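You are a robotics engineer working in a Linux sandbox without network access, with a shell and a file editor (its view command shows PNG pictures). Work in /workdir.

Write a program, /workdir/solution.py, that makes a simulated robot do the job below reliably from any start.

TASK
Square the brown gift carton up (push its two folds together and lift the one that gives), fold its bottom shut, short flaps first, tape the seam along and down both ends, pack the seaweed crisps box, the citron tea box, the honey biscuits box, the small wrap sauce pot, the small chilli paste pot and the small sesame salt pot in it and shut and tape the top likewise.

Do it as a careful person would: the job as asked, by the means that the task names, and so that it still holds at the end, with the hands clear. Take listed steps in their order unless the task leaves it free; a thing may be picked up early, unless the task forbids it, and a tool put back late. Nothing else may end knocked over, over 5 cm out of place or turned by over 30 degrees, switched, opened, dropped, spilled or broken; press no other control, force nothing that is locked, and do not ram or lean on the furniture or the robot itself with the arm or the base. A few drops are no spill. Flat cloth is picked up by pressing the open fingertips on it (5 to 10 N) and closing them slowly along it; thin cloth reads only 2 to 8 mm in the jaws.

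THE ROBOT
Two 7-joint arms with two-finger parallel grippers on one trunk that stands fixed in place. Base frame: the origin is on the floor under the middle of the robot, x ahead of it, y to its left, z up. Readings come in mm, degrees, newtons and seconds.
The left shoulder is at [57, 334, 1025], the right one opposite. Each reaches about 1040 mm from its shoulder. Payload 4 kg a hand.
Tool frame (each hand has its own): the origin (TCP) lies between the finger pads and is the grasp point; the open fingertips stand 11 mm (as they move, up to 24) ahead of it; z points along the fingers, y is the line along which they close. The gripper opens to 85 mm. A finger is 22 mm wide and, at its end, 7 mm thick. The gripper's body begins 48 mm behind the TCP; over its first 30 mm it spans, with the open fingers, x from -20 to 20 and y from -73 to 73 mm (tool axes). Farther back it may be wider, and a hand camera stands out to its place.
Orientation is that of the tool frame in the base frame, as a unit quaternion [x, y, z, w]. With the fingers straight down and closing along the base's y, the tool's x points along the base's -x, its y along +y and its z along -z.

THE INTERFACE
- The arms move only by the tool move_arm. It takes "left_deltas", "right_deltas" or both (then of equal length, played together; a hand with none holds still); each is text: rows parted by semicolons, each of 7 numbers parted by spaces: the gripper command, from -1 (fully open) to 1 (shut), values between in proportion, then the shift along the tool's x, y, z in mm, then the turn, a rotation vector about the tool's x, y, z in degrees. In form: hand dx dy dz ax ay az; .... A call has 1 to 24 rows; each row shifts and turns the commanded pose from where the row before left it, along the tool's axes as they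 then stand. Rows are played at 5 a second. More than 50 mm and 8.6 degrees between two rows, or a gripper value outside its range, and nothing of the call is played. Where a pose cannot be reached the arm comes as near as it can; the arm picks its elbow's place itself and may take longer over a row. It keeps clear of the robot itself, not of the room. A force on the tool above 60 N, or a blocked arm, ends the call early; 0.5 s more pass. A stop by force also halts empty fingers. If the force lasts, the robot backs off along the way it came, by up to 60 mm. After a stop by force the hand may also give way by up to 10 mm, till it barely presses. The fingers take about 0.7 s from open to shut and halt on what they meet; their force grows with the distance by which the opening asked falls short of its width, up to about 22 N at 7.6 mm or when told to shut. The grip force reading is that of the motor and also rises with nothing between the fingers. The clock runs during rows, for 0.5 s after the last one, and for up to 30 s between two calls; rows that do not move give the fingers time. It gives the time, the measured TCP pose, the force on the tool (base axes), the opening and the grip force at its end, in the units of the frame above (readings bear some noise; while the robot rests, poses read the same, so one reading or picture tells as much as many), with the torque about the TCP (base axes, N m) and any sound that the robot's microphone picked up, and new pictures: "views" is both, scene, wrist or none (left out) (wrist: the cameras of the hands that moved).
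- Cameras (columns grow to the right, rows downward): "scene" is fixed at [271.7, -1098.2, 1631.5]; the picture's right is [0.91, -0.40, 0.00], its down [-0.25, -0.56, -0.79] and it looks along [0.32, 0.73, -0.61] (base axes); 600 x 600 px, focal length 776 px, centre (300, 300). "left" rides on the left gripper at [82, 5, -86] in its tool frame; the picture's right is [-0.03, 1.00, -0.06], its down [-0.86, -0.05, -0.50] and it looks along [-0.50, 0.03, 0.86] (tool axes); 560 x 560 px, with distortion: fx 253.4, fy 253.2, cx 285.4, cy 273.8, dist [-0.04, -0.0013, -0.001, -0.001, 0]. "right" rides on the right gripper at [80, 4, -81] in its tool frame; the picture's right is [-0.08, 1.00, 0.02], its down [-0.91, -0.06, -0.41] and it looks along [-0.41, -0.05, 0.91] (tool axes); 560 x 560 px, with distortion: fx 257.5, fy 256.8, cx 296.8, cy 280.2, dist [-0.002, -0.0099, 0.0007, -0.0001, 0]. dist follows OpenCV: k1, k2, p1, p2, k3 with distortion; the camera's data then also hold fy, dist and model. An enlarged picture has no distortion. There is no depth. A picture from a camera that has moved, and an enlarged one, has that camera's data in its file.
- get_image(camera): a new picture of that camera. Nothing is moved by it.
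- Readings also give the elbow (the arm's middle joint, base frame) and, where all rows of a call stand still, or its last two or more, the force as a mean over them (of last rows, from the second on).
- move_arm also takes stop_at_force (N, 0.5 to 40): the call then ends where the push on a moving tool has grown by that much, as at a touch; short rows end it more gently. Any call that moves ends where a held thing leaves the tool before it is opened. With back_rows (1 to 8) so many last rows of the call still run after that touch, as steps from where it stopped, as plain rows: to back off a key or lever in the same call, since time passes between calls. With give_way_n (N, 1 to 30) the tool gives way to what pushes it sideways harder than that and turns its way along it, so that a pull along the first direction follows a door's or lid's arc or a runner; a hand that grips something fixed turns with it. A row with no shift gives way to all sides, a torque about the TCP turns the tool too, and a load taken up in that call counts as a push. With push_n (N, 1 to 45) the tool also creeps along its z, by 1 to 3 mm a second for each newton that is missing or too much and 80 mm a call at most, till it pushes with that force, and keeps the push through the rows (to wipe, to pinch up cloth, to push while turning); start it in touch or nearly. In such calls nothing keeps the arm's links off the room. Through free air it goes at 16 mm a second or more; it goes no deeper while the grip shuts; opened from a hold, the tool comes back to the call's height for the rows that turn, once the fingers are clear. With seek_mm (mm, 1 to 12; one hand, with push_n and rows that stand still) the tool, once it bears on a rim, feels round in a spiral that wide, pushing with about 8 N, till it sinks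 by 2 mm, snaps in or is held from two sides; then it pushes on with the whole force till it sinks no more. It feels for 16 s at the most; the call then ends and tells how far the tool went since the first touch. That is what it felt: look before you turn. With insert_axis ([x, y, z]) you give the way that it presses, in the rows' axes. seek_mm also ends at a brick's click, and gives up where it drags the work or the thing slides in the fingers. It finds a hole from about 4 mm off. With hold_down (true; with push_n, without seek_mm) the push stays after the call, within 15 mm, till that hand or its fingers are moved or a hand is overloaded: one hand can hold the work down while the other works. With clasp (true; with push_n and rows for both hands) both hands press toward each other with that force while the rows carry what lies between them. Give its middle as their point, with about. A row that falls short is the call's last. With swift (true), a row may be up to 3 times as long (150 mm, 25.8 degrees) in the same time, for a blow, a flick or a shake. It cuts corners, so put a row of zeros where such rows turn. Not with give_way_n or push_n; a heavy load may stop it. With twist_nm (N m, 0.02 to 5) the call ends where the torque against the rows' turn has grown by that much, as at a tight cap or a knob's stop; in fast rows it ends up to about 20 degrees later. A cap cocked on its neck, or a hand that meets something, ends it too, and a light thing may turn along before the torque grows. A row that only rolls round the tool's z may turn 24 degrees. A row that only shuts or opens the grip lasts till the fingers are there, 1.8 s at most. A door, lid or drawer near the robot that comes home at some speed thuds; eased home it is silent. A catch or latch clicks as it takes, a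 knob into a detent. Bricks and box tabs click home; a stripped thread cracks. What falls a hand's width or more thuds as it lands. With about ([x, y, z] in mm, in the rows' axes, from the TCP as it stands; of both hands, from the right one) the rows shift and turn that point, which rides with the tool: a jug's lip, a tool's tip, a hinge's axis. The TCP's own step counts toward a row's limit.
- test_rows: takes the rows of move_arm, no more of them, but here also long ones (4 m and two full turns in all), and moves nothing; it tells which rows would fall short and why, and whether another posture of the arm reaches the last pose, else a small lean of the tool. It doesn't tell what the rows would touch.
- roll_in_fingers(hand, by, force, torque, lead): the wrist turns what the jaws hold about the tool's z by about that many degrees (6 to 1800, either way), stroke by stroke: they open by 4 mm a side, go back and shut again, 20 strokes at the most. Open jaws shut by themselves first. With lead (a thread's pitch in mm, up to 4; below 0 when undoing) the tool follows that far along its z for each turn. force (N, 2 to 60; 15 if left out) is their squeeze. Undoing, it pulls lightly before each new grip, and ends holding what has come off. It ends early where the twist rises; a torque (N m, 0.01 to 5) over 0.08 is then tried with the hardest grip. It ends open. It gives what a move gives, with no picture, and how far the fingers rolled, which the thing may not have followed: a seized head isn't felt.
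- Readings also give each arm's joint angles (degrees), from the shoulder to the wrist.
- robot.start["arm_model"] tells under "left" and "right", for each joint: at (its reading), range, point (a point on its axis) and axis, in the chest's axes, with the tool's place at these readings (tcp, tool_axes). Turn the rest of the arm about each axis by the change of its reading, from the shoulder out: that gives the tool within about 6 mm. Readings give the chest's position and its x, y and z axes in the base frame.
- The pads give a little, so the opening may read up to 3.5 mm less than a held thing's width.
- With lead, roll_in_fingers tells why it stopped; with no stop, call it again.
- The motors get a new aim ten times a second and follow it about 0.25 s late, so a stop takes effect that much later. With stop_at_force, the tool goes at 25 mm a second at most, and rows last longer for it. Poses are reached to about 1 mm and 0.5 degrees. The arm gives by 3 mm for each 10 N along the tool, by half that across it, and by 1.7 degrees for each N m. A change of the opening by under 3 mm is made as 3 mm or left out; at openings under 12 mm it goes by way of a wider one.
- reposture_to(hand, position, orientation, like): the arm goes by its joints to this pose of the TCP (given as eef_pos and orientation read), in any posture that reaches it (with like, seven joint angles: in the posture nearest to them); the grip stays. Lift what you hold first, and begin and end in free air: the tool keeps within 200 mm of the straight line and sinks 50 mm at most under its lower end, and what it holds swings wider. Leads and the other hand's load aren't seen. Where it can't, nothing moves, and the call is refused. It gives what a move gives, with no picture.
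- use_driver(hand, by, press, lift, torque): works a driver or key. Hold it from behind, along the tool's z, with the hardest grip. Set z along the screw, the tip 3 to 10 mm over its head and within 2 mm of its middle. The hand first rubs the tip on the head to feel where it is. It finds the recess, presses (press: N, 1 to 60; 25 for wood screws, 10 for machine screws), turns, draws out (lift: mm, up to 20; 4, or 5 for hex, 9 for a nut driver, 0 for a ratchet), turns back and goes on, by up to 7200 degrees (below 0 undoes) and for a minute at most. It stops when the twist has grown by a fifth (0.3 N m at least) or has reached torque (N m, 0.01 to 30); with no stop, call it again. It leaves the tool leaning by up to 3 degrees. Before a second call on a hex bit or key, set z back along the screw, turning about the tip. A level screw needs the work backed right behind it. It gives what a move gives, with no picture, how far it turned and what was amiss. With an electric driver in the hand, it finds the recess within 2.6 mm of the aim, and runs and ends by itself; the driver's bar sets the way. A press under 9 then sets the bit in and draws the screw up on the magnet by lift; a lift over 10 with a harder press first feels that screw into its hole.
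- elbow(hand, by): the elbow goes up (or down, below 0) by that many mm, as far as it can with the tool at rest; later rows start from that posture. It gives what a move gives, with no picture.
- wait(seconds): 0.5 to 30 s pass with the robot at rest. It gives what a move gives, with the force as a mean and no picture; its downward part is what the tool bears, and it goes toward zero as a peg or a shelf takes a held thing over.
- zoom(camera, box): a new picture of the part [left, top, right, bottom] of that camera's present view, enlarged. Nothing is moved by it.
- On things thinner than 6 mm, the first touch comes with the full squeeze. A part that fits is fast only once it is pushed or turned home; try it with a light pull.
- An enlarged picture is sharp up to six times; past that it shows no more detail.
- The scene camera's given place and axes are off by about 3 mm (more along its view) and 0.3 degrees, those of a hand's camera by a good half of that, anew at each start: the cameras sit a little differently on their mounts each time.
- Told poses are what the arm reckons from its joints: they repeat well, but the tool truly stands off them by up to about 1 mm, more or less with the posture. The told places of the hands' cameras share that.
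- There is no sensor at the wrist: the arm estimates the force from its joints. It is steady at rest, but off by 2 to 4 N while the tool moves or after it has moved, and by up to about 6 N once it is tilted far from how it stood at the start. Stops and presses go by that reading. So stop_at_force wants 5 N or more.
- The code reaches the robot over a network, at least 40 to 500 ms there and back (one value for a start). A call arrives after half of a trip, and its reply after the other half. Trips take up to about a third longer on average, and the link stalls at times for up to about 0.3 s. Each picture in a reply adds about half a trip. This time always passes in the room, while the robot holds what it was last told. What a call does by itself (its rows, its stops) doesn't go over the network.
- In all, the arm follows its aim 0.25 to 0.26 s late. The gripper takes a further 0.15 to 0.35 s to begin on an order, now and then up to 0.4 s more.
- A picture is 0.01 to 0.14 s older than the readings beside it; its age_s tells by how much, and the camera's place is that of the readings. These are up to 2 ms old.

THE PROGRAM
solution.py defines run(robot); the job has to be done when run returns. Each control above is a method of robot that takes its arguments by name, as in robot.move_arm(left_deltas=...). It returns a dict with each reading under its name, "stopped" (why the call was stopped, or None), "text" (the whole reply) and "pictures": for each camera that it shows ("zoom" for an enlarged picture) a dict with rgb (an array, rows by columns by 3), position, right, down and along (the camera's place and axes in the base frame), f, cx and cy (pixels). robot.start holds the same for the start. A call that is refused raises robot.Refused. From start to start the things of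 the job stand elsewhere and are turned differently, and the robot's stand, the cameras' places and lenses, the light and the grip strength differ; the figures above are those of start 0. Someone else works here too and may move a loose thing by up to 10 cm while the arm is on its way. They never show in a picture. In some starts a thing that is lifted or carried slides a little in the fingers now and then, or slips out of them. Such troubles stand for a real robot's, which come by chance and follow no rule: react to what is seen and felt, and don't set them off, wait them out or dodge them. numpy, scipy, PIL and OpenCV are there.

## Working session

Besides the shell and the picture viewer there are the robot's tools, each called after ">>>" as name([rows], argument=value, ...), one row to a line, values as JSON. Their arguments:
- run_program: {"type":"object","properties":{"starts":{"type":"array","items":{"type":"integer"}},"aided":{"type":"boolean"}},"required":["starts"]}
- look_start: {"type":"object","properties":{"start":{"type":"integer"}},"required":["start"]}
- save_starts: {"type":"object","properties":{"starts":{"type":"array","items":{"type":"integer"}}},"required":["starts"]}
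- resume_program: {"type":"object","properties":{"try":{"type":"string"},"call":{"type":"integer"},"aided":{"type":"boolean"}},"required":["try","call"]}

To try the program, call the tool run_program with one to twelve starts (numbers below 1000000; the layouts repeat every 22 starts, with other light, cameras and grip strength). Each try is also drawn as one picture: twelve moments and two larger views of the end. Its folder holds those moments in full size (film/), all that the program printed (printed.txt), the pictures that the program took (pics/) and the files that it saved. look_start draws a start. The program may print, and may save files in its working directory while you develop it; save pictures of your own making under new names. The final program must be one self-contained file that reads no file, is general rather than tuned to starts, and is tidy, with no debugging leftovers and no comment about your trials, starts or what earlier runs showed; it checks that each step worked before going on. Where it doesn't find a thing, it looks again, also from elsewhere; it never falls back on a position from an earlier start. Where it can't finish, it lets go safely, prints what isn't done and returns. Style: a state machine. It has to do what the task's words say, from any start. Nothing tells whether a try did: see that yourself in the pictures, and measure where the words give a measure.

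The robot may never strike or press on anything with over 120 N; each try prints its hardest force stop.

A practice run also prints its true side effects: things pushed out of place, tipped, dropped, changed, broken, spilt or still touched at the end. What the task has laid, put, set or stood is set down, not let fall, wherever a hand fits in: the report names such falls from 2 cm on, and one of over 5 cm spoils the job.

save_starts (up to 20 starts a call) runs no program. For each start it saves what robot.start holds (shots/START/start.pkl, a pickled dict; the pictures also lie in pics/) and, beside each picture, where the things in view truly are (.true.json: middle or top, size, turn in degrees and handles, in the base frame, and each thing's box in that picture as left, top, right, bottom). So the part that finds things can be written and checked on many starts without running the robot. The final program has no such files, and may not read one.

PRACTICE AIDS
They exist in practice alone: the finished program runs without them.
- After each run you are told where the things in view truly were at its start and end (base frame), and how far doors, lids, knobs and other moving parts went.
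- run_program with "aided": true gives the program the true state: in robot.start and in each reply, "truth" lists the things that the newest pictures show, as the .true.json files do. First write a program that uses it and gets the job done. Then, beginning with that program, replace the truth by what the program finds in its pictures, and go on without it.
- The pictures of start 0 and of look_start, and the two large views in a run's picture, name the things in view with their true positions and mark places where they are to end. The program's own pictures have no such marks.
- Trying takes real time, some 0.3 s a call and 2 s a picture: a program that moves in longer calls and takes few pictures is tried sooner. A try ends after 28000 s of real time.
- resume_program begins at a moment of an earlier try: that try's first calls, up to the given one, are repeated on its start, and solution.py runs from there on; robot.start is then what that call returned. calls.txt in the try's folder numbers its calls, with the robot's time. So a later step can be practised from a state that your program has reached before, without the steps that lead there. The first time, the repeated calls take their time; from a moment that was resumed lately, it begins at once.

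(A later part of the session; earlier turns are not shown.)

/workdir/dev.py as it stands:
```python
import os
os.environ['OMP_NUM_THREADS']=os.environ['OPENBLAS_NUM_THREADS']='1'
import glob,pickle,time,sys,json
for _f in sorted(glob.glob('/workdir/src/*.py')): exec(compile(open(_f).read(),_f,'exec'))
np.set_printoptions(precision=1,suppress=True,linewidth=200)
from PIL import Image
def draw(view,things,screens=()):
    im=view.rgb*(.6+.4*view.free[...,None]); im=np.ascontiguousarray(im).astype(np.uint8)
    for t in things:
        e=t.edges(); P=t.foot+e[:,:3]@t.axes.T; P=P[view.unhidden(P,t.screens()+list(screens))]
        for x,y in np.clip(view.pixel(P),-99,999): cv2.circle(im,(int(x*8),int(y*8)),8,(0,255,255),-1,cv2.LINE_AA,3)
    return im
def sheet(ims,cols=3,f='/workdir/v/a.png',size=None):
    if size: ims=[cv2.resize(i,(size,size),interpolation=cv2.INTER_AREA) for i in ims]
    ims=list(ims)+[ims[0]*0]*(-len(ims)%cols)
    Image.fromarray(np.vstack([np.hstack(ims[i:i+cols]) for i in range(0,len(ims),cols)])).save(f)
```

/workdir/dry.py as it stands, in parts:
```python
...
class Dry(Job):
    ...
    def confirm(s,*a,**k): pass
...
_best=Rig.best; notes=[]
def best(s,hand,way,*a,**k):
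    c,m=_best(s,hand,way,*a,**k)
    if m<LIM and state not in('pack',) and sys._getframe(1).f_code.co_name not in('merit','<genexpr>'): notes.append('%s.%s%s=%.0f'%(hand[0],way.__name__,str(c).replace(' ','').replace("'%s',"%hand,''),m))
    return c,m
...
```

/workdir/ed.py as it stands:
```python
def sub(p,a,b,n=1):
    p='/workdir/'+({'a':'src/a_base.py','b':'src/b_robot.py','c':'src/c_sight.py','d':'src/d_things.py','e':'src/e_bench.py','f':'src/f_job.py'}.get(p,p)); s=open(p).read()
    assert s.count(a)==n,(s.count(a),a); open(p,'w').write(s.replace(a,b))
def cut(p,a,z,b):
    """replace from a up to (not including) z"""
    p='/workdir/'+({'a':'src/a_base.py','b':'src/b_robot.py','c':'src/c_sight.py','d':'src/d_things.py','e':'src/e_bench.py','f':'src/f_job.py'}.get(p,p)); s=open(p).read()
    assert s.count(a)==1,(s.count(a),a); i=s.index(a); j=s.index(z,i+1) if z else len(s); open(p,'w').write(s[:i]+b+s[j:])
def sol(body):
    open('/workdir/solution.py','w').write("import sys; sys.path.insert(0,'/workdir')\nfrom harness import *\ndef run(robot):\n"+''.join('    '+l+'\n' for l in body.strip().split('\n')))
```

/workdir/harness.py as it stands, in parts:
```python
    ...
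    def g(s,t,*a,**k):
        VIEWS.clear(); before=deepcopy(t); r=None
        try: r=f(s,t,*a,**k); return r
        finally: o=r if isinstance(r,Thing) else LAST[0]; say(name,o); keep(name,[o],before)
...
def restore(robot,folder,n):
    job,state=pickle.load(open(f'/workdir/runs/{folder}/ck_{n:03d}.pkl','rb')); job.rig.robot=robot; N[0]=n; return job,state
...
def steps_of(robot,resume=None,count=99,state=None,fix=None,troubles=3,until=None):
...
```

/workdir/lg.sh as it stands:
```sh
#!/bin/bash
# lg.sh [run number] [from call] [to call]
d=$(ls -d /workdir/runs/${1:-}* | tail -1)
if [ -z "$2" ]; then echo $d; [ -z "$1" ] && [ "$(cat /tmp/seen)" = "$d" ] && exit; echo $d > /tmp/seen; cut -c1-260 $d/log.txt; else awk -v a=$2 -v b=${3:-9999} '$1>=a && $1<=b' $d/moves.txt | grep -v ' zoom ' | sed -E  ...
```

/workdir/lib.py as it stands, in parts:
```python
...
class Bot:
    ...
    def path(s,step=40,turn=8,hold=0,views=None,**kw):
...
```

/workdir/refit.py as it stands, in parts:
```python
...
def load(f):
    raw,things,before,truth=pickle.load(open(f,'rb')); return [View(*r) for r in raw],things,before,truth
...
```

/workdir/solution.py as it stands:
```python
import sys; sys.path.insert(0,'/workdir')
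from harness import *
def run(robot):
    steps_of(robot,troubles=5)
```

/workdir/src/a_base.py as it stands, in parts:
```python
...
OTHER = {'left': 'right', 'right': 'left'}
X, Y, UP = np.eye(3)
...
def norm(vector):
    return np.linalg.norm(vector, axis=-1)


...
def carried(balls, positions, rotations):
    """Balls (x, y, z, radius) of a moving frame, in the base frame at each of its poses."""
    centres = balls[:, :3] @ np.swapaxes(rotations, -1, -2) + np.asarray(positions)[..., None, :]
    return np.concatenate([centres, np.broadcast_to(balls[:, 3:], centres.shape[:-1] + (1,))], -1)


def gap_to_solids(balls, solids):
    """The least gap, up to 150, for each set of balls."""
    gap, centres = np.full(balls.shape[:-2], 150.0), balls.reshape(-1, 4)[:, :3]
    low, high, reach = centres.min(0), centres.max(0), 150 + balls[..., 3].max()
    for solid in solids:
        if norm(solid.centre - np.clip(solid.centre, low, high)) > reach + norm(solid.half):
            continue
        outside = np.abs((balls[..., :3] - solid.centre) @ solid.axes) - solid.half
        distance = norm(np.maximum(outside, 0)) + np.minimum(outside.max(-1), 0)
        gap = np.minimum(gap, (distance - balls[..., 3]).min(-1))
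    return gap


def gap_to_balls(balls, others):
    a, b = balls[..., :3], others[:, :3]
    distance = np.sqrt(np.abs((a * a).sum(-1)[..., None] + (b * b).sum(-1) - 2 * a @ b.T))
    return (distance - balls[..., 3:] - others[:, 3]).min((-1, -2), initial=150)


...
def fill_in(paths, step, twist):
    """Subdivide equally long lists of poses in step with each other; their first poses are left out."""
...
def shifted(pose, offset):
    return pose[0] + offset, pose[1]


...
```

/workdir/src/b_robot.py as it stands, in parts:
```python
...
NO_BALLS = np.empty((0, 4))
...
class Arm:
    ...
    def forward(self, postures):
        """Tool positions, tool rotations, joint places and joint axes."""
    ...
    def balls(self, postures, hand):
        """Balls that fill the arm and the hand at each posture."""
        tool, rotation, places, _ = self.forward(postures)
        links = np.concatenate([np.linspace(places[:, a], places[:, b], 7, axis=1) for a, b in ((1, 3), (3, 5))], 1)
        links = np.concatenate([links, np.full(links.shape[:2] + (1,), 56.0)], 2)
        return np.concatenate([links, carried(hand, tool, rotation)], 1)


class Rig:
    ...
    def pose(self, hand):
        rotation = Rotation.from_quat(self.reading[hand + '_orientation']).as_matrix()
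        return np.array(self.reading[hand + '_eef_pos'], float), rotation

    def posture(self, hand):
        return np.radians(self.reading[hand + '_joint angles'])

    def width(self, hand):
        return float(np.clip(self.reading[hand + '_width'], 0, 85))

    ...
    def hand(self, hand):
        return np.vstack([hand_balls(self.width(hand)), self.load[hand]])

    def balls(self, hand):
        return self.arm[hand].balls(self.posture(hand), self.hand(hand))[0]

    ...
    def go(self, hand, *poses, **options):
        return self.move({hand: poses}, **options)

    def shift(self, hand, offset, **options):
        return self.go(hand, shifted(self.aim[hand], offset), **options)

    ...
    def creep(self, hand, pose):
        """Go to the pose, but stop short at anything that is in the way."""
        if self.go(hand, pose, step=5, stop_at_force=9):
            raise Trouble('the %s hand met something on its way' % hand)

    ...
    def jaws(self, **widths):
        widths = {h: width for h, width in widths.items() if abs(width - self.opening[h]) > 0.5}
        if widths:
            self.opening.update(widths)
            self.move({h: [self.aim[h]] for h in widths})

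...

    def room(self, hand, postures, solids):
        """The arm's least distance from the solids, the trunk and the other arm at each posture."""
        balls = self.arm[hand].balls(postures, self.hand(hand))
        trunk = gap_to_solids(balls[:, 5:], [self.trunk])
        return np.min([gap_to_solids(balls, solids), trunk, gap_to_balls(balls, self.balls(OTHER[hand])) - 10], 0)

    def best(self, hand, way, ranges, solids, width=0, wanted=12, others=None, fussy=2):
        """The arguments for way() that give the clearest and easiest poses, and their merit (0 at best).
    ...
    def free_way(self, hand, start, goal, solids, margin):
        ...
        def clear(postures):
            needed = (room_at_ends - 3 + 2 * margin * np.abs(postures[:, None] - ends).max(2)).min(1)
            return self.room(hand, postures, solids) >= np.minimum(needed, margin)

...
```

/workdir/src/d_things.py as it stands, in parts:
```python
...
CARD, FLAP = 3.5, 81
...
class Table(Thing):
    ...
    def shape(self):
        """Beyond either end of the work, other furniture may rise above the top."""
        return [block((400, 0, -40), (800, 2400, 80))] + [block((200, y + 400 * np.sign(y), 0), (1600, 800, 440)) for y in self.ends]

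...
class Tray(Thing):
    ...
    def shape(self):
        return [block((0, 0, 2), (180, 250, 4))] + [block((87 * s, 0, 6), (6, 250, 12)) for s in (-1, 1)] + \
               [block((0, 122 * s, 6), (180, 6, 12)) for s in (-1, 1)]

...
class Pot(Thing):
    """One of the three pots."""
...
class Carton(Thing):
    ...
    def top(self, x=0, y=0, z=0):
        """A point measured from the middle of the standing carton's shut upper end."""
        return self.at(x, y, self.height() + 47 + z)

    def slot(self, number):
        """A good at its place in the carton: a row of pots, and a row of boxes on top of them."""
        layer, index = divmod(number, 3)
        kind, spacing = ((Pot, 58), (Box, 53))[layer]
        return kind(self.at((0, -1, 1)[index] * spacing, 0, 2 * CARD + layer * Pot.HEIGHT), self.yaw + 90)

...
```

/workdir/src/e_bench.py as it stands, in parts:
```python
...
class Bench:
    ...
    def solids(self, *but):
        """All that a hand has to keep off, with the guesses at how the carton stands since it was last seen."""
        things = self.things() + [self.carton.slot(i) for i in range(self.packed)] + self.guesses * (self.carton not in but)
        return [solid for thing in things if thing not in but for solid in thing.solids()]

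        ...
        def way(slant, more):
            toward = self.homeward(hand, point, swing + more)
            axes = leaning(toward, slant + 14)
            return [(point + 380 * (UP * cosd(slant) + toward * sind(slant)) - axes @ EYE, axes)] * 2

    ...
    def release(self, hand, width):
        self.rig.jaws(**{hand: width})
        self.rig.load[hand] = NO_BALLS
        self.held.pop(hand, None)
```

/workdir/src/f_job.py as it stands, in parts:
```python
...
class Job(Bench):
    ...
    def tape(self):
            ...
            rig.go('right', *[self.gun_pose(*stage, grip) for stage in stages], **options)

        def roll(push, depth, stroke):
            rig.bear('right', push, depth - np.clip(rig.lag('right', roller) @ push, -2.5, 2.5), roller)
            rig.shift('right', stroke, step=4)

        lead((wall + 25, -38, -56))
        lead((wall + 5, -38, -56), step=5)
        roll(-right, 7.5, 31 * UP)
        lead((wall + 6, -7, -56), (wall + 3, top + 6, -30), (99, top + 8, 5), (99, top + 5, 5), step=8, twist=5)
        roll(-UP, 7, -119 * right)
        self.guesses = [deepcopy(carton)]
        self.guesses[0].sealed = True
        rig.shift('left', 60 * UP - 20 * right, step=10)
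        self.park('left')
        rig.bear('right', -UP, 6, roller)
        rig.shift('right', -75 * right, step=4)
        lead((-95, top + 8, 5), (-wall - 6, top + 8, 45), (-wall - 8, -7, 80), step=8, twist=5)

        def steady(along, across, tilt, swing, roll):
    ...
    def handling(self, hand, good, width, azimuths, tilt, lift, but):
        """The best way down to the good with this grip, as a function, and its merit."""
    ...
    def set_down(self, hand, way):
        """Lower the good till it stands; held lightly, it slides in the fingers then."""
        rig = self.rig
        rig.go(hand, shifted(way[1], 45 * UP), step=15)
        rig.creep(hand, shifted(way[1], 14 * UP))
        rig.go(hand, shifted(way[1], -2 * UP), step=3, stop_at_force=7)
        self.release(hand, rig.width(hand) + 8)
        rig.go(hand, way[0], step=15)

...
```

View /workdir/runs/052_start24/film.png

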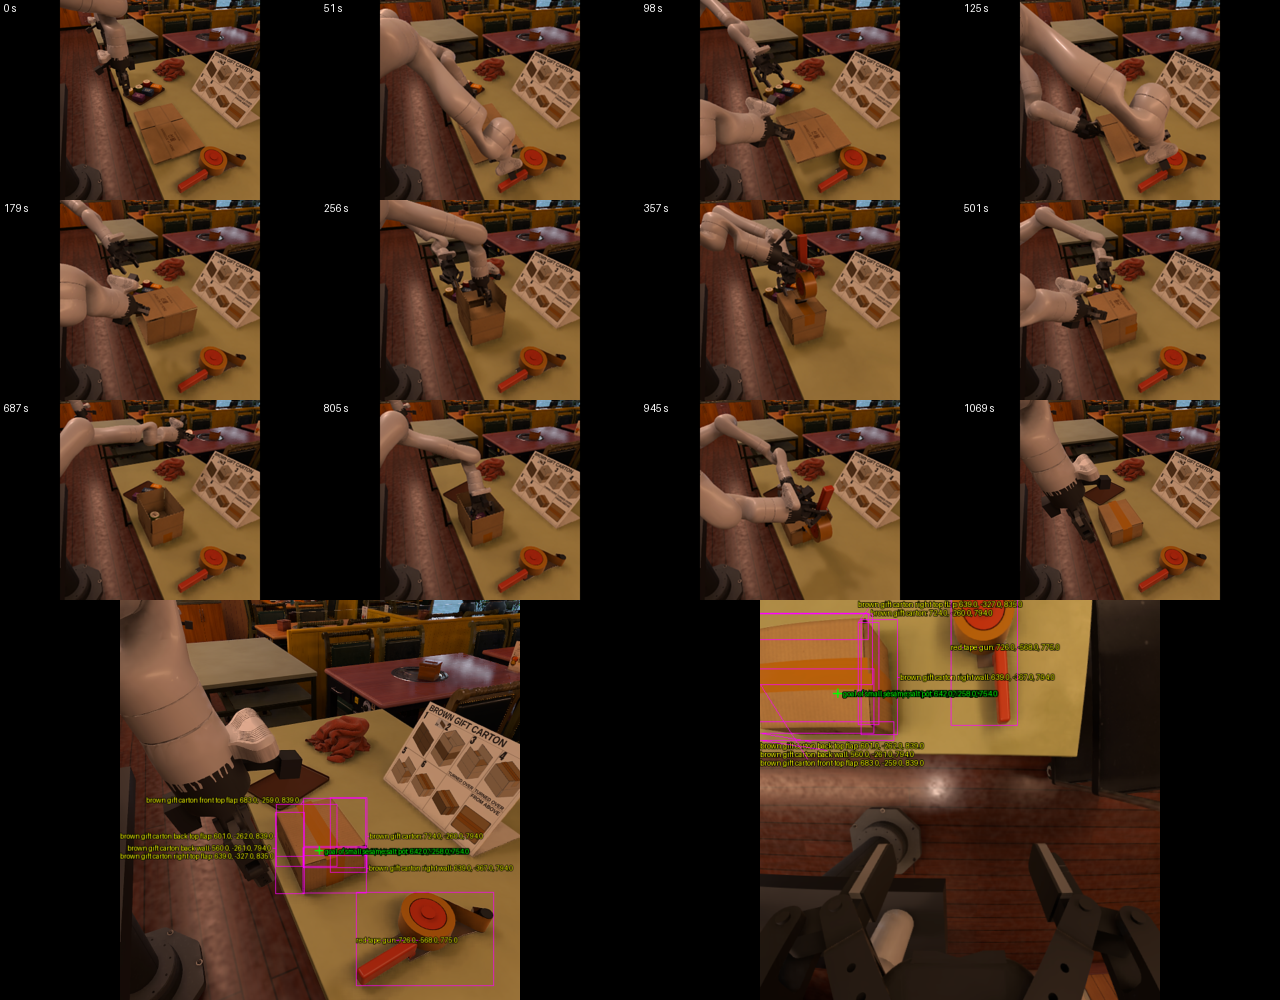

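```bash
cd /workdir && Q=1 ./lg.sh 052_start25 57 78 | cut -c1-180; grep -A8 '^50 SQ' runs/052_start25/log.txt | cut -c1-200
```

```text
57 move square_up:205 l p[489.9 -376.1 764.7] lag[0.7 0.7 0.1] F[-0.9 -1.4 -1.2] w0.0/21.7 q[68 73 -9 56 -96 -43 -18] 
58 move square_up:206 l p[489.8 -376.5 758.5] lag[0.6 0.3 -0.2] F[0.4 -0.8 -1.2] w0.0/21.7 q[68 74 -9 55 -96 -43 -19] 
59 move square_up:206 l p[490.4 -377.2 756.5] lag[1.2 -0.4 4.] F[0.3 0.4 2.4] w0.0/22.0 q[68 74 -9 55 -96 -43 -19] 
60 move square_up:206 l p[490.6 -377.5 756.5] lag[1.4 -0.7 6.] F[-0.4 1.8 4.3] w0.0/21.1 q[68 74 -9 55 -96 -43 -19] 
61 move square_up:209 r p[613.9 -432.6 891.] lag[0.4 -0.1 0.9] F[0.2 -0.7 0.7] w0.0/14.7 q[-19 33 6 99 -44 39 -50] 
62 move square_up:209 r p[623.4 -388. 859.3] lag[0. -2.2 2.7] F[0.3 -2.5 4.5] w0.0/15.2 q[-15 36 3 102 -47 31 -49] 
63 move square_up:210 r p[617.7 -413.1 879.6] lag[0.2 0.6 -0.4] F[-0.5 0.2 -0.2] w0.0/14.6 q[-16 34 6 100 -45 36 -50] 
64 move square_up:210 r p[623.2 -387.4 858.7] lag[-0.5 -3.3 4.] F[-2.4 -2.4 7.3] w0.0/15.6 q[-15 36 4 102 -48 31 -49] 
65 move square_up:211 r p[588.4 -551.3 967.8] lag[0.1 0.5 -0.1] F[0.3 1.1 0.4] w0.0/14.5 q[-30 32 11 86 -38 59 -48] 
66 move square_up:212 l p[405.4 -343.1 817.1] lag[-0.3 0.1 0.5] F[1.5 -1.4 -1.6] w0.0/21.3 q[74 62 -8 73 -95 -47 -29] 
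67 repo inspect:62 l p[745.9 78.5 1073.8] lag F[0.9 -3.7 -1.5] w0.0/21.6 q[9 30 -6 85 -45 19 10] 
68 repo inspect:62 l p[441.2 525.6 1084.7] lag F[-0.1 -0.8 -0.6] w0.0/21.8 q[-35 7 -2 94 -9 67 36] 
69 move inspect:62 r p[588.4 -551.5 967.7] lag[0.1 0.3 -0.2] F[1.1 1.1 0.8] w85.0/0.1 q[-30 32 11 86 -38 59 -48] 
70 repo inspect:62 r p[446.9 -478.1 1011.6] lag F[1. 2.8 0.4] w85.0/0.0 q[-101 26 -60 119 -40 42 106] 
72 move inspect:62 l p[441.4 525.2 1084.5] lag[-0.2 0.1 -0.1] F[-2.1 1.2 -1.3] w84.6/0.0 q[-35 7 -2 94 -9 67 36] 
73 repo inspect:62 l p[572.5 -138.9 1009.6] lag F[-1. 0.4 1.2] w84.6/0.2 q[12 36 -35 88 -2 18 32] 
74 repo inspect:62 l p[547.5 -181.4 1011.1] lag F[-0.5 -1.4 -1.3] w84.6/0.0 q[15 38 -37 88 -2 15 32] 
76 repo inspect:62 r p[467.8 -507.8 1011.3] lag F[1. 2.5 -0.6] w85.0/0.2 q[-88 30 -46 106 -34 54 108] 
78 repo inspect:62 l p[661.9 -160. 1001.] lag F[-0.9 -0.2 -0.5] w84.6/0.1 q[23 57 0 41 -48 69 78] 
50 SQUARE_UP t=118 real=153
   56 confirm carton [615.5 -440.1 732.6] -101.4 s=0.37 r=3 f=-3 c=24 err [2. -1.1 -0.5] rw=23.3
66 INSPECT t=167 real=212
   REFUSED reposture_to left it found no way there; nothing moved
   REFUSED reposture_to left it found no way there; nothing moved
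   90 locate carton [513.9 -601.7 732.6] -104.1 s=0.13 l=-3 r=-5 n=6 f=5 c=22 err [-218.6 -276.2 -68.8] fb=2.3 rw=86.4
FAILED 90 Trouble('the carton is not to be found') inspect:62 g:51 locate:114
90 !INSPECT t=245 real=353
90 INSPECT t=245 real=353
```

```bash
cd /workdir && cat > t1.py <<'EOF'
from harness import *
job,state=restore(None,'052_start25',66); rig=job.rig; arm=rig.arm['left']
print([(g.foot,g.angle['corner']) for g in job.guesses])
Q=np.linspace(rig.posture('left'),np.radians([9,30,-6,85,-45,19,10]),14)
t,R,_,_=arm.forward(Q); b=arm.balls(Q,rig.hand('left'))
print(t.T.round()); print(gap_to_solids(b,job.guesses[0].solids()).round()); print(gap_to_solids(b,job.solids()).round())
P=fill_in([[(t[0],R[0]),(t[-1],R[-1])]],45,99)[0]
print(gap_to_solids(carried(rig.hand('left'),*map(np.array,zip(*P))),job.guesses[0].solids()).round())
print(norm(np.linspace(t[0],t[-1],14)-t).round())
EOF
./py t1.py; sed -n 66,70p runs/052_start25/calls.txt | cut -c1-250; Q=1 ./lg.sh 049_start25 66 70
```

```text
[(array([ 627.6, -374.2,  732.6]), 86), (array([ 624.2, -390.3,  732.6]), 74), (array([ 621. , -405.5,  732.6]), 62), (array([ 618.1, -419. ,  732.6]), 50)]
[[ 405.  454.  501.  545.  586.  623.  657.  685.  709.  728.  742.  750.  753.  750.]
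 [-343. -341. -332. -317. -296. -269. -238. -202. -162. -118.  -71.  -21.   30.   83.]
 [ 817.  844.  871.  898.  925.  950.  974.  996. 1015. 1032. 1047. 1058. 1067. 1074.]]
[101.  49.   4. -13.   6.  32.  63. 104. 148. 150. 150. 150. 150. 150.]
[ 69.  34.  -4. -13.   6.  32.  63. 104. 118. 118. 118. 118. 118. 118.]
[ 79.  58.  26.  13.  40.  78. 116. 150. 150. 150. 150. 150. 150. 150.]
[  0.  38.  70.  97. 116. 129. 136. 136. 129. 116.  96.  70.  38.   0.]
66 166.9 s move_arm
67 171.2 s reposture_to
68 174.5 s reposture_to
69 176.4 s move_arm
70 185.0 s reposture_to
66 move square_up:211 l p[405.2 -347.6 816.7] lag[-0.1 -0.2 0.2] F[0.9 -1.1 -2.7] w0.0/22.6 q[77 62 -4 72 -99 -44 -27] 
67 repo inspect:61 l p[746. 76.3 1071.1] lag F[0.4 -1.3 -2.3] w0.0/22.9 q[15 30 1 85 -47 20 10] 
68 repo inspect:61 l p[441.4 525.1 1084.4] lag F[-0.5 -0.8 -1.2] w0.0/22.6 q[-26 7 8 94 -10 67 37] 
69 move inspect:61 r p[588. -556.4 968.] lag[0.5 0. 0.2] F[0.2 1. 0.] w84.6/0.1 q[-30 32 11 85 -38 59 -48] 
70 repo inspect:61 r p[445.2 -481. 1011.4] lag F[1.1 2.6 -0.1] w84.6/0.0 q[-101 26 -60 119 -40 42 106] 
```

```bash
cd /workdir && ./lg.sh 052_start29 160 176 | cut -c1-150;  ./lg.sh 052_start29 214 228 | cut -c1-150; ./lg.sh 052_start29 467 472 | cut -c1-170; grep -A150 '^309 ' runs/052_start29/log.txt | grep -v 'PACK\|INSPECT\|COUNT' | cut -c1-150
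```

```text
160 move lead:414 r p[649. -668.8 947.8] lag[0.3 0.4 0.9] F[-0.2 -1.5 -4.1] w21.9/41.4 
161 move lead:414 r p[648.6 -649.5 947.1] lag[-0.1 -0.3 0.2] F[0.6 -1.4 -5.1] w21.9/42.2 
162 move roll:417 r p[648.6 -641.9 946.8] lag[-0.1 -0.2 -0.1] F[1. -3.3 -5.3] w21.9/41.7 
163 move roll:417 r p[647.7 -638.1 946.3] lag[-0.9 -4. -0.6] F[0.2 -6.8 -6.] w21.9/41.6 heard: rip 
164 move roll:417 r p[647.6 -636.6 946.9] lag[-1. -5.6 -0.] F[0.7 -8.7 -5.5] w21.9/42.0 
165 move roll:417 r p[646.9 -636.1 946.6] lag[-1.7 -6.2 -0.3] F[0.6 -9. -5.1] w21.9/41.2 
166 move roll:418 r p[647.2 -634.5 977.1] lag[-1.4 -4.6 -0.8] F[1.5 -7.6 -6.1] w21.9/41.6 heard: rip, rip 
167 move lead:414 r p[648.2 -545.5 1089.2] lag[-0.3 0.1 -0.6] F[0.9 -2.4 -5.1] w21.9/41.7 
168 move lead:414 r p[648.4 -471.1 1114.8] lag[-0. -0.3 0.6] F[0.7 -1.7 -4.] w21.9/41.8 
169 move roll:417 r p[648.4 -473.2 1106.8] lag[-0. -2.4 -0.4] F[0.2 -4.3 -3.2] w21.9/42.3 
170 move roll:417 r p[647.8 -474.5 1099.8] lag[-0.6 -3.7 0.9] F[0.3 -5.4 -1.8] w21.9/41.6 
171 move roll:417 r p[647.6 -474.9 1091.5] lag[-0.8 -4.1 -0.2] F[1. -6. -4.4] w21.9/42.4 
172 move roll:417 r p[647.5 -474.9 1083.4] lag[-0.9 -4.1 -0.] F[-0.8 -6.6 -3.8] w21.9/41.6 
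173 move roll:417 r p[648.7 -474.7 1074.8] lag[0.3 -3.9 -0.5] F[-0.8 -6. -4.9] w21.9/42.0 heard: rip 
174 move roll:417 r p[648.2 -474.6 1065.7] lag[-0.2 -3.8 -1.] F[0.3 -6.6 -3.3] w21.9/41.7 
175 move roll:417 r p[647.6 -474.6 1057.1] lag[-0.8 -3.8 -0.5] F[0.2 -6.2 -3.2] w21.9/42.0 heard: rip 
176 move recover:610 l p[652.8 -232.7 1041.3] lag[-1.4 -0.4 -9.6] F[2.4 -0.9 1.7] w85.0/0.0 
214 move lead:414 r p[657.7 -625.6 947.] lag[-0.5 0.3 -0.1] F[1. -1.5 -4.8] w21.9/42.1 
215 move roll:417 r p[657.9 -620.3 947.6] lag[-0.2 -1.9 0.5] F[1.8 -4.2 -5.4] w21.9/41.8 
216 move roll:417 r p[657.4 -618.9 947.5] lag[-0.7 -5.4 0.4] F[1.8 -7.9 -4.2] w21.9/41.8 heard: rip 
217 move roll:418 r p[657.1 -617.2 978.] lag[-1. -3.7 -0.1] F[1.9 -6.3 -6.3] w21.9/41.5 heard: rip, rip 
218 move lead:414 r p[656.1 -515.4 1093.4] lag[-0.7 -0.5 1.] F[0.3 -4.2 -3.6] w21.9/42.3 heard: rip 
219 move lead:414 r p[656. -447.6 1113.8] lag[0.1 -0. -0.2] F[0.5 1.1 -4.4] w21.9/41.3 
220 move roll:417 r p[656.3 -447.8 1111.] lag[0.4 -0.2 4.] F[0.9 -0.2 2.6] w21.9/41.6 
221 move roll:417 r p[656.6 -448. 1110.7] lag[0.7 -0.4 6.5] F[1. -0.4 6.7] w21.9/41.6 
222 move roll:418 r p[654.5 -351.9 1110.6] lag[-0.1 0.5 6.4] F[0.6 -3.2 6.3] w21.9/41.8 heard: rip, rip, rip 
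223 move roll:418 r p[654.6 -327.9 1110.6] lag[0.3 0.7 6.4] F[1.6 -3. 6.9] w21.9/42.3 heard: rip 
224 move tape:427 l p[659.9 -254. 942.] lag[0.3 -11.7 -34.8] F[2.7 0.4 3.5] w85.0/0.0 stopped in row 4 (left hand): the held thing left the tool; the 
225 move tape:427 l p[659.3 -241.7 976.3] lag[-0.3 0.6 -0.5] F[2.2 1.1 3.] w85.0/0.0 r p[654.9 -328.6 1110.3] lag[0.6 0. 6.1] F[1.8 -0.7 4.2] w21.9/42
226 repo tape:428 l p[933.3 403.3 1211.1] lag F[1.6 0.8 1.4] w85.0/0.0 
227 repo tape:428 l p[521.1 587.8 1096.8] lag F[2.8 1.3 0.9] w85.0/0.1 
228 repo tape:428 l p[437.5 525.1 1084.9] lag F[2. 0.6 0.8] w85.0/0.0 
468 move pick_up:563 r p[645.8 -296.7 967.] lag[-0.2 -1.1 -0.1] F[1.4 0.4 -2.4] w85.0/0.1 
469 repo pick_up:563 r p[621. -66.6 925.3] lag F[0.3 -1. -0.6] w85.0/0.1 
470 repo pick_up:563 r p[623.8 24.1 854.3] lag F[-0.3 -0.8 -0.4] w85.0/0.0 
472 move pick_up:565 r p[625.9 25.2 791.9] lag[3.3 -0.1 17.8] F[-0.3 -1.6 1.3] w85.0/0.2 stopped in row 17 (right hand): the force on the tool changed by as much as was a
   316 confirm pot [801.4 -18.2 743.1] -45.3 s=0.68 err [1.4 1.8 -1.9] -49
   323 confirm carton [648.2 -351.7 739.1] -90.5 s=0.34 l=2 f=-3 c=92 err [1.7 -1.7 -1.9] fb=90.2 lw=88.5 rw=88.5
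FAILED 326 Trouble('the right hand has lost what it held') pack:552 set_down:575 go:193 move:170 heed:184
   337 locate carton [648.8 -348.4 739.1] -89.9 s=0.30 l=4 f=-4 c=92 err [2.3 0.1 -1.9] lb=89.8 lw=88.5 rw=88.5
   340 packed True pot [650.7 -347.2 746.1] 1.4 s=0.48 err [1.7 0.8 1.1] -81
   346 confirm pot [733.8 23. 743.1] -13.5 s=0.67 err [1.8 -1. -1.9] -6
FAILED 350 Trouble('the right hand has lost what it held') pack:547 pick_up:568 go:193 move:170 heed:184
   REFUSED reposture_to right it found no way there; nothing moved
   359 locate carton [648.8 -348.4 739.1] -89.9 s=0.31 l=3 f=-4 c=92 err [2.3 0.1 -1.9] lb=89.8 lw=88.5 rw=88.5
   363 packed False pot [642.7 -296.2 746.1] -8.3 s=0.12 err [-6.3 51.8 1.1] 90
   369 confirm pot [734.9 23.3 743.1] 54.5 s=0.71 err [-0.1 -0.7 -1.9] 68
FAILED 374 Trouble('the right hand has lost what it held') pack:547 pick_up:568 go:193 move:170 heed:184
   383 locate carton [649. -348.2 739.1] -89.8 s=0.31 l=3 f=-4 c=92 err [2.5 0.3 -1.9] lb=89.8 lw=88.5 rw=88.5
   387 packed False pot [644.5 -296.3 746.1] 7.5 s=0.11 err [-4.5 51.7 1.1] -74
   393 confirm pot [733.9 21.3 743.1] 57.2 s=0.71 err [-0.1 -1.7 -1.9] 70
   REFUSED reposture_to right it found no way there; nothing moved
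   REFUSED reposture_to right it found no way there; nothing moved
   REFUSED reposture_to right it found no way there; nothing moved
   REFUSED reposture_to right it found no way there; nothing moved
   405 confirm carton [644. -349.2 739.1] -91.1 s=0.26 l=3 f=-4 c=92 err [-3. -0.7 -1.9] bb=90.1 fb=90.1 lb=89.8 lw=88.5
   411 packed True pot [648.4 -291.6 746.1] 0.6 s=0.67 err [2.4 -0.6 -1.9] -74
   415 confirm pot [695. 83.9 743.1] 44.1 s=0.65 err [1. -2.1 -1.9] 13
   REFUSED reposture_to right it found no way there; nothing moved
   REFUSED reposture_to right it found no way there; nothing moved
   REFUSED reposture_to right it found no way there; nothing moved
   REFUSED reposture_to right it found no way there; nothing moved
   427 confirm carton [645.1 -348.2 739.1] -90.6 s=0.25 l=3 f=-4 c=92 err [-1.9 0.3 -1.9] bb=90.1 rb=89.8 rw=88.5
   433 packed True pot [645.1 -405.5 746.1] -16.3 s=0.62 err [-0.9 0.5 -1.9] -71
   437 confirm box [737.6 -95.8 743.1] 16.8 s=0.66 err [0.6 1.2 -1.9] -0
   444 confirm carton [647.8 -347.7 739.1] -90.3 s=0.18 l=3 f=-4 c=92 err [1.3 0.8 -1.9] bb=90.1 lw=88.5 rw=88.5
   450 packed True box [645.5 -348. 782.1] -1.0 s=0.54 err [2.5 1. 2.1] -0
   454 confirm box [680. -36.5 743.1] -12.7 s=0.54 err [2. -0.5 -1.9] 0
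   461 confirm carton [647.8 -345.7 739.1] -90.9 s=0.19 l=3 f=-4 c=92 err [0.8 2.8 -1.9] bb=90.1 fb=90.1 lb=89.8 lw=88.5
   467 packed True box [647.9 -293.9 782.1] -0.9 s=0.58 err [1.9 -0.9 -1.9] 0
   471 confirm box [621.9 25.3 743.1] 14.9 s=0.53 err [0.9 -0.7 -1.9] -0
FAILED 472 Trouble('the right hand met something on its way') pack:547 pick_up:565 creep:207
```

```bash
cd /workdir && for r in "052_start29 318 327" "052_start29 348 350" "052_start29 371 374" "052_start35 264 268" "052_start35 305 308"; do ./lg.sh $r | sed -E 's/lag.*\] w/w/; s/stopped in//' | cut -c1-100; done; grep -h 'pick_up:56[68]' runs/052*/moves.txt | sed -E 's/.*pick_up:56([68]).* (w[0-9.]+\/[0-9.]+).*/\1\2/' | grep -v '^6w\(5[6-9]\|76\|5[01]\..\/0.[01]\)' | sed 's/^6w//; s/^8w\(.*\)/(\1);/' | tr '\n' ' '
```

```text
318 move pick_up:566 r p[802.2 -18.5 775.1] w56.4/0.1 
319 move pick_up:566 r p[802.2 -18.6 775.2] w52.4/3.7 
320 move pick_up:568 r p[802. -18.6 855.3] w52.4/3.5 
321 repo pack:548 r p[750.6 -407.3 1079.6] w52.4/3.0 
322 repo pack:548 r p[649.2 -349.5 967.5] w52.4/2.7 
324 move set_down:573 r p[648.5 -350.9 822.2] w52.4/3.1 
325 move set_down:574 r p[648.7 -351.2 791.] w52.4/3.0 
326 move set_down:575 r p[649.5 -350.6 778.6] w52.4/3.6  row 6 (right hand): the held thing left the
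327 move put_down:592 r p[649.5 -350.6 778.7] w62.1/0.1 
348 move pick_up:566 r p[734.7 23. 774.3] w57.1/0.1 
349 move pick_up:566 r p[734.7 23. 774.6] w53.2/40.2 
350 move pick_up:568 r p[734.4 23.7 838.1] w52.0/0.0  row 5 (right hand): the held thing left the to
371 move pick_up:566 r p[735.4 23.8 773.6] w56.8/0.0 
372 move pick_up:566 r p[735.3 23.9 773.9] w56.8/1.8  row 1 (right hand): the held thing left the to
373 move pick_up:566 l p[438.6 524.5 1084.2] w53.2/40.0 
374 move pick_up:568 r p[735.1 22.5 788.3] w53.6/4.9  row 2 (right hand): the held thing left the to
264 move pick_up:566 l p[687.6 262.2 769.7] w53.5/4.0  row 1 (left hand): the held thing left the to
265 move pick_up:566 l p[687.5 262.3 770.9] w85.0/0.1  row 1 (left hand): the held thing left the 
266 move pick_up:566 l p[687.4 262.3 770.5] w85.0/0.1  row 1 (left hand): the held thing left the 
267 move pick_up:566 l p[687.4 262.3 770.8] w85.0/0.0 
268 move pick_up:568 l p[687.5 262.3 794.1] w53.5/5.9  row 2 (left hand): the held thing left the to
305 move pick_up:565 r p[592.3 265.6 771.2] w67.2/0.3 
306 move pick_up:566 r p[592.3 265.5 771.2] w57.0/0.1 
307 move pick_up:566 r p[592.2 265.5 771.6] w52.1/17.7 
308 move pick_up:568 r p[592.6 265. 804.7] w53.5/0.0  row 3 (right hand): the held thing left the to
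53.5/31.9 (53.5/31.9); 52.8/2.3 (52.8/3.2); 53.5/17.7 (53.5/16.9); 71.5/1.1 (71.5/0.9); 71.5/0.9 (71.5/0.9); 72.0/1.4 (72.0/1.3); 52.4/3.7 (52.4/3.5); 53.2/40.2 (52.0/0.0); 53.2/40.0 (53.6/4.9); 53.6/40.5 (53.6/40.5); 53.6/19.5 (53.6/19.6); 46.1/1.2 (46.1/1.8); 71.6/1.4 (71.6/0.9); 53.5/4.0 85.0/0.1 85.0/0.1 85.0/0.0 (53.5/5.9); 53.5/20.7 (53.5/41.5); 52.1/17.7 (53.5/0.0); 51.4/1.0 (51.4/1.2); 53.5/20.4 (53.5/20.8); 72.1/1.3 (71.8/1.7); 71.8/1.5 (71.8/0.9); 71.8/0.7 (71.8/0.6); grep: warning: stray \ before /
```

```bash
cd /workdir && W=420 ./lg.sh 052_start35 262 269 | sed -E 's/ r p.*w85[^ ]*//; s/lag\[[^]]*\]//' | cut -c1-330; W=420 ./lg.sh 052_start29 372 375 | sed -E 's/ l p.*w85[^ ]*//; s/lag\[[^]]*\]//' | cut -c1-130; sed -n '263,269p' runs/052_start35/calls.txt | tr '\n' ' '
```

```text
262 move pick_up:565 l p[687.7 262.3 769.5]  F[-0.6 1.2 -0.8] w66.8/0.1 
263 move pick_up:566 l p[687.6 262.2 769.4]  F[-0.6 1.3 -0.7] w56.7/0.0 
264 move pick_up:566 l p[687.6 262.2 769.7]  F[-0.6 1.1 -0.7] w53.5/4.0 stopped in row 1 (left hand): the held thing left the tool; the commanded pose is now the measured one
265 move pick_up:566 l p[687.5 262.3 770.9]  F[-1. 1.4 -0.7] w53.2/6.5 stopped in row 1 (left hand): the held thing left the tool; the commanded pose is now the measured one
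266 move pick_up:566 l p[687.4 262.3 770.5]  F[-0.2 2. -1.3] w60.5/1.5 stopped in row 1 (left hand): the held thing left the tool; the commanded pose is now the measured one
267 move pick_up:566 l p[687.4 262.3 770.8]  F[-0.2 1.8 -1.4] w53.2/40.8 
268 move pick_up:568 l p[687.5 262.3 794.1]  F[-1.6 0.7 -0.3] w53.5/5.9 stopped in row 2 (left hand): the held thing left the tool; the commanded pose is now the measured one
269 move put_down:592 l p[687.6 262.3 794.1]  F[-1.7 0.7 -0.3] w61.6/0.2 
372 move pick_up:566 r p[735.3 23.9 773.9]  F[1. 0. 0.5] w56.8/1.8 stopped in row 1 (right hand): the held thing left the tool; th
373 move pick_up:566 l p[438.6 524.5 1084.2]  F[1.9 0.5 2.4] w84.8/0.1 r p[734.8 23.6 773.8] lag[-0.1 0.3 -0.3] F[1.1 0.2 0.3] w53
374 move pick_up:568 r p[735.1 22.5 788.3]  F[0.1 0.9 -1.1] w53.6/4.9 stopped in row 2 (right hand): the held thing left the tool;
375 move put_down:592 r p[735.1 22.6 788.4]  F[-0.2 0.9 -1.6] w62.4/0.1 
263 681.8 s move_arm 264 684.0 s move_arm 265 685.5 s move_arm 266 687.1 s move_arm 267 688.0 s move_arm 268 689.3 s move_arm 269 691.2 s move_arm 
```

```bash
cd /workdir && cat > /tmp/e.py <<'EOF'
import sys; sys.path.insert(0,'/workdir')
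from ed import *
cut('a','def gap_to_solids','def gap_to_balls','''def gaps_to_solids(balls, solids):
    """For each solid, the least gap of each set of balls, up to 150."""
    gaps, centres = np.full((len(solids), *balls.shape[:-2]), 150.0), balls.reshape(-1, 4)[:, :3]
    low, high, reach = centres.min(0), centres.max(0), 150 + balls[..., 3].max()
    for i, solid in enumerate(solids):
        if norm(solid.centre - np.clip(solid.centre, low, high)) < reach + norm(solid.half):
            outside = np.abs((balls[..., :3] - solid.centre) @ solid.axes) - solid.half
            distance = norm(np.maximum(outside, 0)) + np.minimum(outside.max(-1), 0)
            gaps[i] = (distance - balls[..., 3]).min(-1, initial=150)
    return gaps


def gap_to_solids(balls, solids):
    return gaps_to_solids(balls, solids).min(0)


''')
cut('b','    def room(','    def best','''    def room(self, hand, postures, solids):
        """The arm's distances from each solid, the trunk and the other arm: a column for each posture."""
        balls = self.arm[hand].balls(postures, self.hand(hand))
        trunk = gap_to_solids(balls[:, 5:], [self.trunk]) + 20
        return np.vstack([gaps_to_solids(balls, solids), trunk, gap_to_balls(balls, self.balls(OTHER[hand])) - 10])

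''')
sub('b',"""            needed = (room_at_ends - 3 + 2 * margin * np.abs(postures[:, None] - ends).max(2)).min(1)
            return self.room(hand, postures, solids) >= np.minimum(needed, margin)""","""            needed = (room_at_ends[:, None] - 3 + 2 * margin * np.abs(postures[:, None] - ends).max(2)).min(2)
            return (self.room(hand, postures, solids) >= np.minimum(needed, margin)).all(0)""")
sub('f',"""        roll(-right, 7.5, 31 * UP)
""","""        roll(-right, 7.5, 31 * UP)
        position, axes = rig.pose('right')
        carton.foot = carton.foot + ((position + axes @ roller - carton.top(wall - 2)) @ right) * right
""")
sub('f',"""        rig.go(hand, shifted(way[1], -2 * UP), step=3, stop_at_force=7)""","""        rig.load[hand] = NO_BALLS
        rig.go(hand, shifted(way[1], -2 * UP), step=3, stop_at_force=7)""")
sub('f','''"""Lower the good till it stands; held lightly, it slides in the fingers then."""''','''"""Lower the good till it stands; on the last stretch it may slide in the fingers."""''')
sub('d',"2 * CARD + layer * Pot.HEIGHT), self.yaw + 90)","(1, 2, 2)[index] * CARD + layer * Pot.HEIGHT), self.yaw + 90)")
sol('''
job=steps_of(robot,count=1); rig=job.rig
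for good in [g for g in job.goods if isinstance(g,Pot)][:3]:
    fetch,m=job.handling('left',good,54,range(0,360,18),10,80,good)
    job.reach('left',fetch(),67)
    for ask in (48,48,48,47,47,47,46,46):
        job.confirm(good,'left'); rig.creep('left',fetch()[1]); n=N[0]
        rig.jaws(left=ask); a=rig.width('left'),rig.reading['left_gripper_force']
        rig.shift('left',15*UP,rest=15); b=rig.width('left'),rig.reading['left_gripper_force']
        rig.shift('left',-15*UP,step=4)
        log('ask',ask,a,b,N[0]-n)
        rig.jaws(left=67); rig.go('left',fetch()[0])
''')
EOF
python3 /tmp/e.py
```

```text
(no output)
```

>>> run_program(starts=[35], aided=true)

```text
start 35: the program ran to its end; ended at 412 s after 183 calls; force stops 0; side effects: none; picture: runs/053_start35/film.png
truly, at the start (base frame, mm): brown gift carton middle [646.0, -16.0, 739.0], turned -79.0 degrees; seaweed crisps box middle [583.0, 181.0, 759.0], turned 112.0 degrees; brown gift carton inside top [607.0, -24.0, 820.0], turned -79.0 degrees; citron tea box middle [748.0, 171.0, 759.0], turned -89.0 degrees; honey biscuits box middle [648.0, 179.0, 759.0], turned 108.0 degrees; small wrap sauce pot middle [592.0, 265.0, 759.0], turned 16.0 degrees; small chilli paste pot middle [762.0, 264.0, 759.0], turned 179.0 degrees; small sesame salt pot middle [686.0, 263.0, 759.0], turned -40.0 degrees; goods tray middle [671.0, 217.0, 743.0], turned 84.0 degrees; brown gift carton left bottom flap middle [560.0, -7.0, 745.0], turned to 0.0 degrees (shut 90.0, open 0.0); brown gift carton front bottom flap middle [561.0, -33.0, 739.0], turned to 0.0 degrees (shut 90.0, open 0.0); brown gift carton back bottom flap middle [592.0, -189.0, 748.0], turned to 0.0 degrees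 (shut 90.0, open 0.0); brown gift carton right bottom flap middle [600.0, -213.0, 741.0], turned to -0.0 degrees (shut 90.0, open 0.0); brown gift carton left wall middle [641.0, 9.0, 745.0], turned to 2.0 degrees (shut 90.0, open 0.0); brown gift carton back wall middle [676.0, -173.0, 748.0], turned to 178.0 degrees (shut 90.0, open 0.0); brown gift carton right wall middle [681.0, -198.0, 741.0], turned to 2.0 degrees (shut 90.0, open 0.0)
truly, at the end (base frame, mm): brown gift carton middle [646.0, -16.0, 739.0], turned -79.0 degrees; seaweed crisps box middle [583.0, 181.0, 759.0], turned 112.0 degrees; brown gift carton inside top [607.0, -24.0, 820.0], turned -79.0 degrees; citron tea box middle [748.0, 171.0, 759.0], turned -89.0 degrees; honey biscuits box middle [648.0, 178.0, 759.0], turned 108.0 degrees; small wrap sauce pot middle [594.0, 266.0, 759.0], turned 17.0 degrees; small chilli paste pot middle [762.0, 265.0, 759.0], turned -180.0 degrees; small sesame salt pot middle [697.0, 254.0, 759.0], turned -41.0 degrees; goods tray middle [671.0, 217.0, 743.0], turned 84.0 degrees; brown gift carton left top flap middle [722.0, 25.0, 745.0], turned to 0.0 degrees (shut 90.0, open 0.0); brown gift carton front top flap middle [730.0, 1.0, 739.0], turned to 0.0 degrees (shut 90.0, open 0.0); brown gift carton left wall middle [641.0, 9.0, 745.0], turned to 2.0 degrees (shut 90.0, open 0.0); brown gift carton back bottom flap middle [592.0, -189.0, 748.0], turned to 0.0 degrees (shut 90.0, open 0.0); brown gift carton right bottom flap middle [600.0, -213.0, 741.0], turned to -0.0 degrees (shut 90.0, open 0.0); red uniform t-shirt middle [910.0, 535.0, 777.0], its own corners (two of the hem, then the upper outer ends) [[793.0, 522.0, 743.0], [919.0, 548.0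, 738.0], [827.0, 411.0, 746.0], [818.0, 589.0, 738.0]], the middle of its top edge [1028.0, 523.0, 742.0], 13% lying open; brown gift carton back wall middle [676.0, -173.0, 748.0], turned to 178.0 degrees (shut 90.0, open 0.0)
truly, parts that move: brown gift carton left bottom flap turns from 90 (shut) to 0 (open) degrees: 0 at the start, 0 to 0 on the way, 0 at the end; brown gift carton front bottom flap turns from 90 (shut) to 0 (open) degrees: 0 at the start, 0 to 0 on the way, 0 at the end; brown gift carton back bottom flap turns from 90 (shut) to 0 (open) degrees: 0 at the start, 0 to 0 on the way, 0 at the end; brown gift carton right bottom flap turns from 90 (shut) to 0 (open) degrees: -0 at the start, -0 to -0 on the way, -0 at the end; brown gift carton left wall turns from 90 (shut) to 0 (open) degrees: 2 at the start, 2 to 2 on the way, 2 at the end; brown gift carton back wall turns from 90 (shut) to 0 (open) degrees: 178 at the start, 178 to 178 on the way, 178 at the end; brown gift carton right wall turns from 90 (shut) to 0 (open) degrees: 2 at the start, 2 to 2 on the way, 2 at the end; brown gift carton left top flap turns from 90 (shut) to 0 (open) degrees: 0 at the start, 0 to 0 on the way, 0 at the end
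```

```bash
cd /workdir && ./lg.sh | grep -v confirm
```

```text
/workdir/runs/053_start35
0 SURVEY t=0 real=0
  survey ble 0.58 ard 0.49 ray 0.50 gun 0.46 ton 0.44 pot 0.72 pot 0.68 pot 0.51 err [2.5 4.2 -1.3] 30 box 0.67 box 0.66 box 0.65
11 MAKE_ROOM t=29 real=30
ask 48 (53.5, 21.2) (53.5, 20.7) 3
ask 48 (53.5, 20.4) (53.5, 20.4) 3
ask 48 (53.5, 20.3) (53.5, 20.8) 3
ask 47 (53.5, 25.6) (53.5, 25.2) 3
ask 47 (53.5, 24.5) (53.5, 25.1) 3
ask 47 (53.5, 24.9) (53.5, 25.1) 3
ask 46 (53.5, 25.4) (53.5, 25.5) 3
ask 46 (53.5, 25.2) (53.5, 25.4) 3
ask 48 (51.4, 10.8) (51.4, 10.9) 3
ask 48 (51.1, 12.2) (51.1, 12.1) 3
ask 48 (51.1, 11.4) (51.1, 11.5) 3
ask 47 (51.1, 15.5) (50.8, 15.8) 3
ask 47 (50.8, 15.8) (50.8, 16.1) 3
ask 47 (51.1, 16.4) (50.8, 15.9) 3
ask 46 (50.8, 20.0) (50.8, 19.6) 3
ask 46 (50.8, 17.4) (50.8, 17.6) 3
ask 48 (53.2, 18.3) (53.2, 18.4) 3
ask 48 (53.2, 21.1) (53.2, 21.1) 3
ask 48 (53.2, 20.9) (53.2, 20.6) 3
ask 47 (53.2, 25.1) (53.2, 25.1) 3
ask 47 (53.2, 25.4) (53.2, 25.4) 3
ask 47 (53.2, 25.6) (53.2, 25.2) 3
ask 46 (53.2, 25.2) (53.2, 24.9) 3
ask 46 (53.2, 24.8) (53.2, 25.2) 3
```

```bash
cd /workdir && ls runs | tail -22 | tr '\n' ' '; for r in 040 041; do for d in runs/$r*; do echo $d; cat $d/log.txt 2>/dev/null | grep -v 'confirm\|survey\|locate' | tail -25 | cut -c1-130; done; done
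```

```text
043_start41 044_start41 045_start10 045_start13 045_start17 045_start2 045_start20 045_start7 046_start7 047_start41 048_start41 049_start25 049_start29 049_start32 049_start35 050_start35 051_start35 052_start24 052_start25 052_start29 052_start35 053_start35 runs/040_start19
right 72 0
-1 (73.2, 0.1) 
0 (72.5, 0.0) [(72.5, 0.1), [[630.0, 98.0, 752.0]]] 
0.5 (71.6, 1.0) [(71.6, 1.5), [[630.0, 98.0, 758.0]]] 
1 (71.9, 0.8) [(71.9, 0.7), [[630.0, 98.0, 759.0]]] 
1.5 (71.6, 1.5) [(71.6, 1.7), [[629.0, 98.0, 758.0]]] 
2 (69.8, 25.9) [(70.1, 0.0), [[629.0, 97.0, 752.0]]] 
2.5 (70.1, 0.0) [(70.1, 0.0), [[629.0, 98.0, 752.0]]] 
3 (69.1, 1.7) 
4 (69.1, 2.2) 
5 (68.8, 5.2) 
6 (67.9, 9.2) 
7 (67.6, 11.3) 
8 (67.6, 13.1) 
left 46 -2.2224959842561525
-1 (47.1, 0.0) 
0 (45.9, 0.0) [(45.9, 0.1), [[623.0, 173.0, 752.0]]] 
0.5 (45.6, 1.4) [(45.6, 1.5), [[622.0, 173.0, 758.0]]] 
1 (45.9, 0.4) [(45.9, 0.6), [[623.0, 173.0, 758.0]]] 
1.5 (43.1, 28.5) [(44.3, 0.1), [[623.0, 173.0, 752.0]]] 
2 (44.3, 0.1) [(44.3, 0.1), [[623.0, 173.0, 752.0]]] 
2.5 (43.7, 0.4) [(43.7, 0.1), [[623.0, 173.0, 758.0]]] 
3 (43.7, 0.0) 
4 (41.5, 25.0) 
   438 run:14 heard: crack
runs/041_start19
344 PACK t=663 real=2
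358 PACK t=694 real=35
FAILED 370 Trouble('the left hand felt nothing where it should have') ['pack:467', 'transfer:482', 'touch:194']
{'move_arm': 29, 'reposture_to': 21, 'zoom': 1}
```

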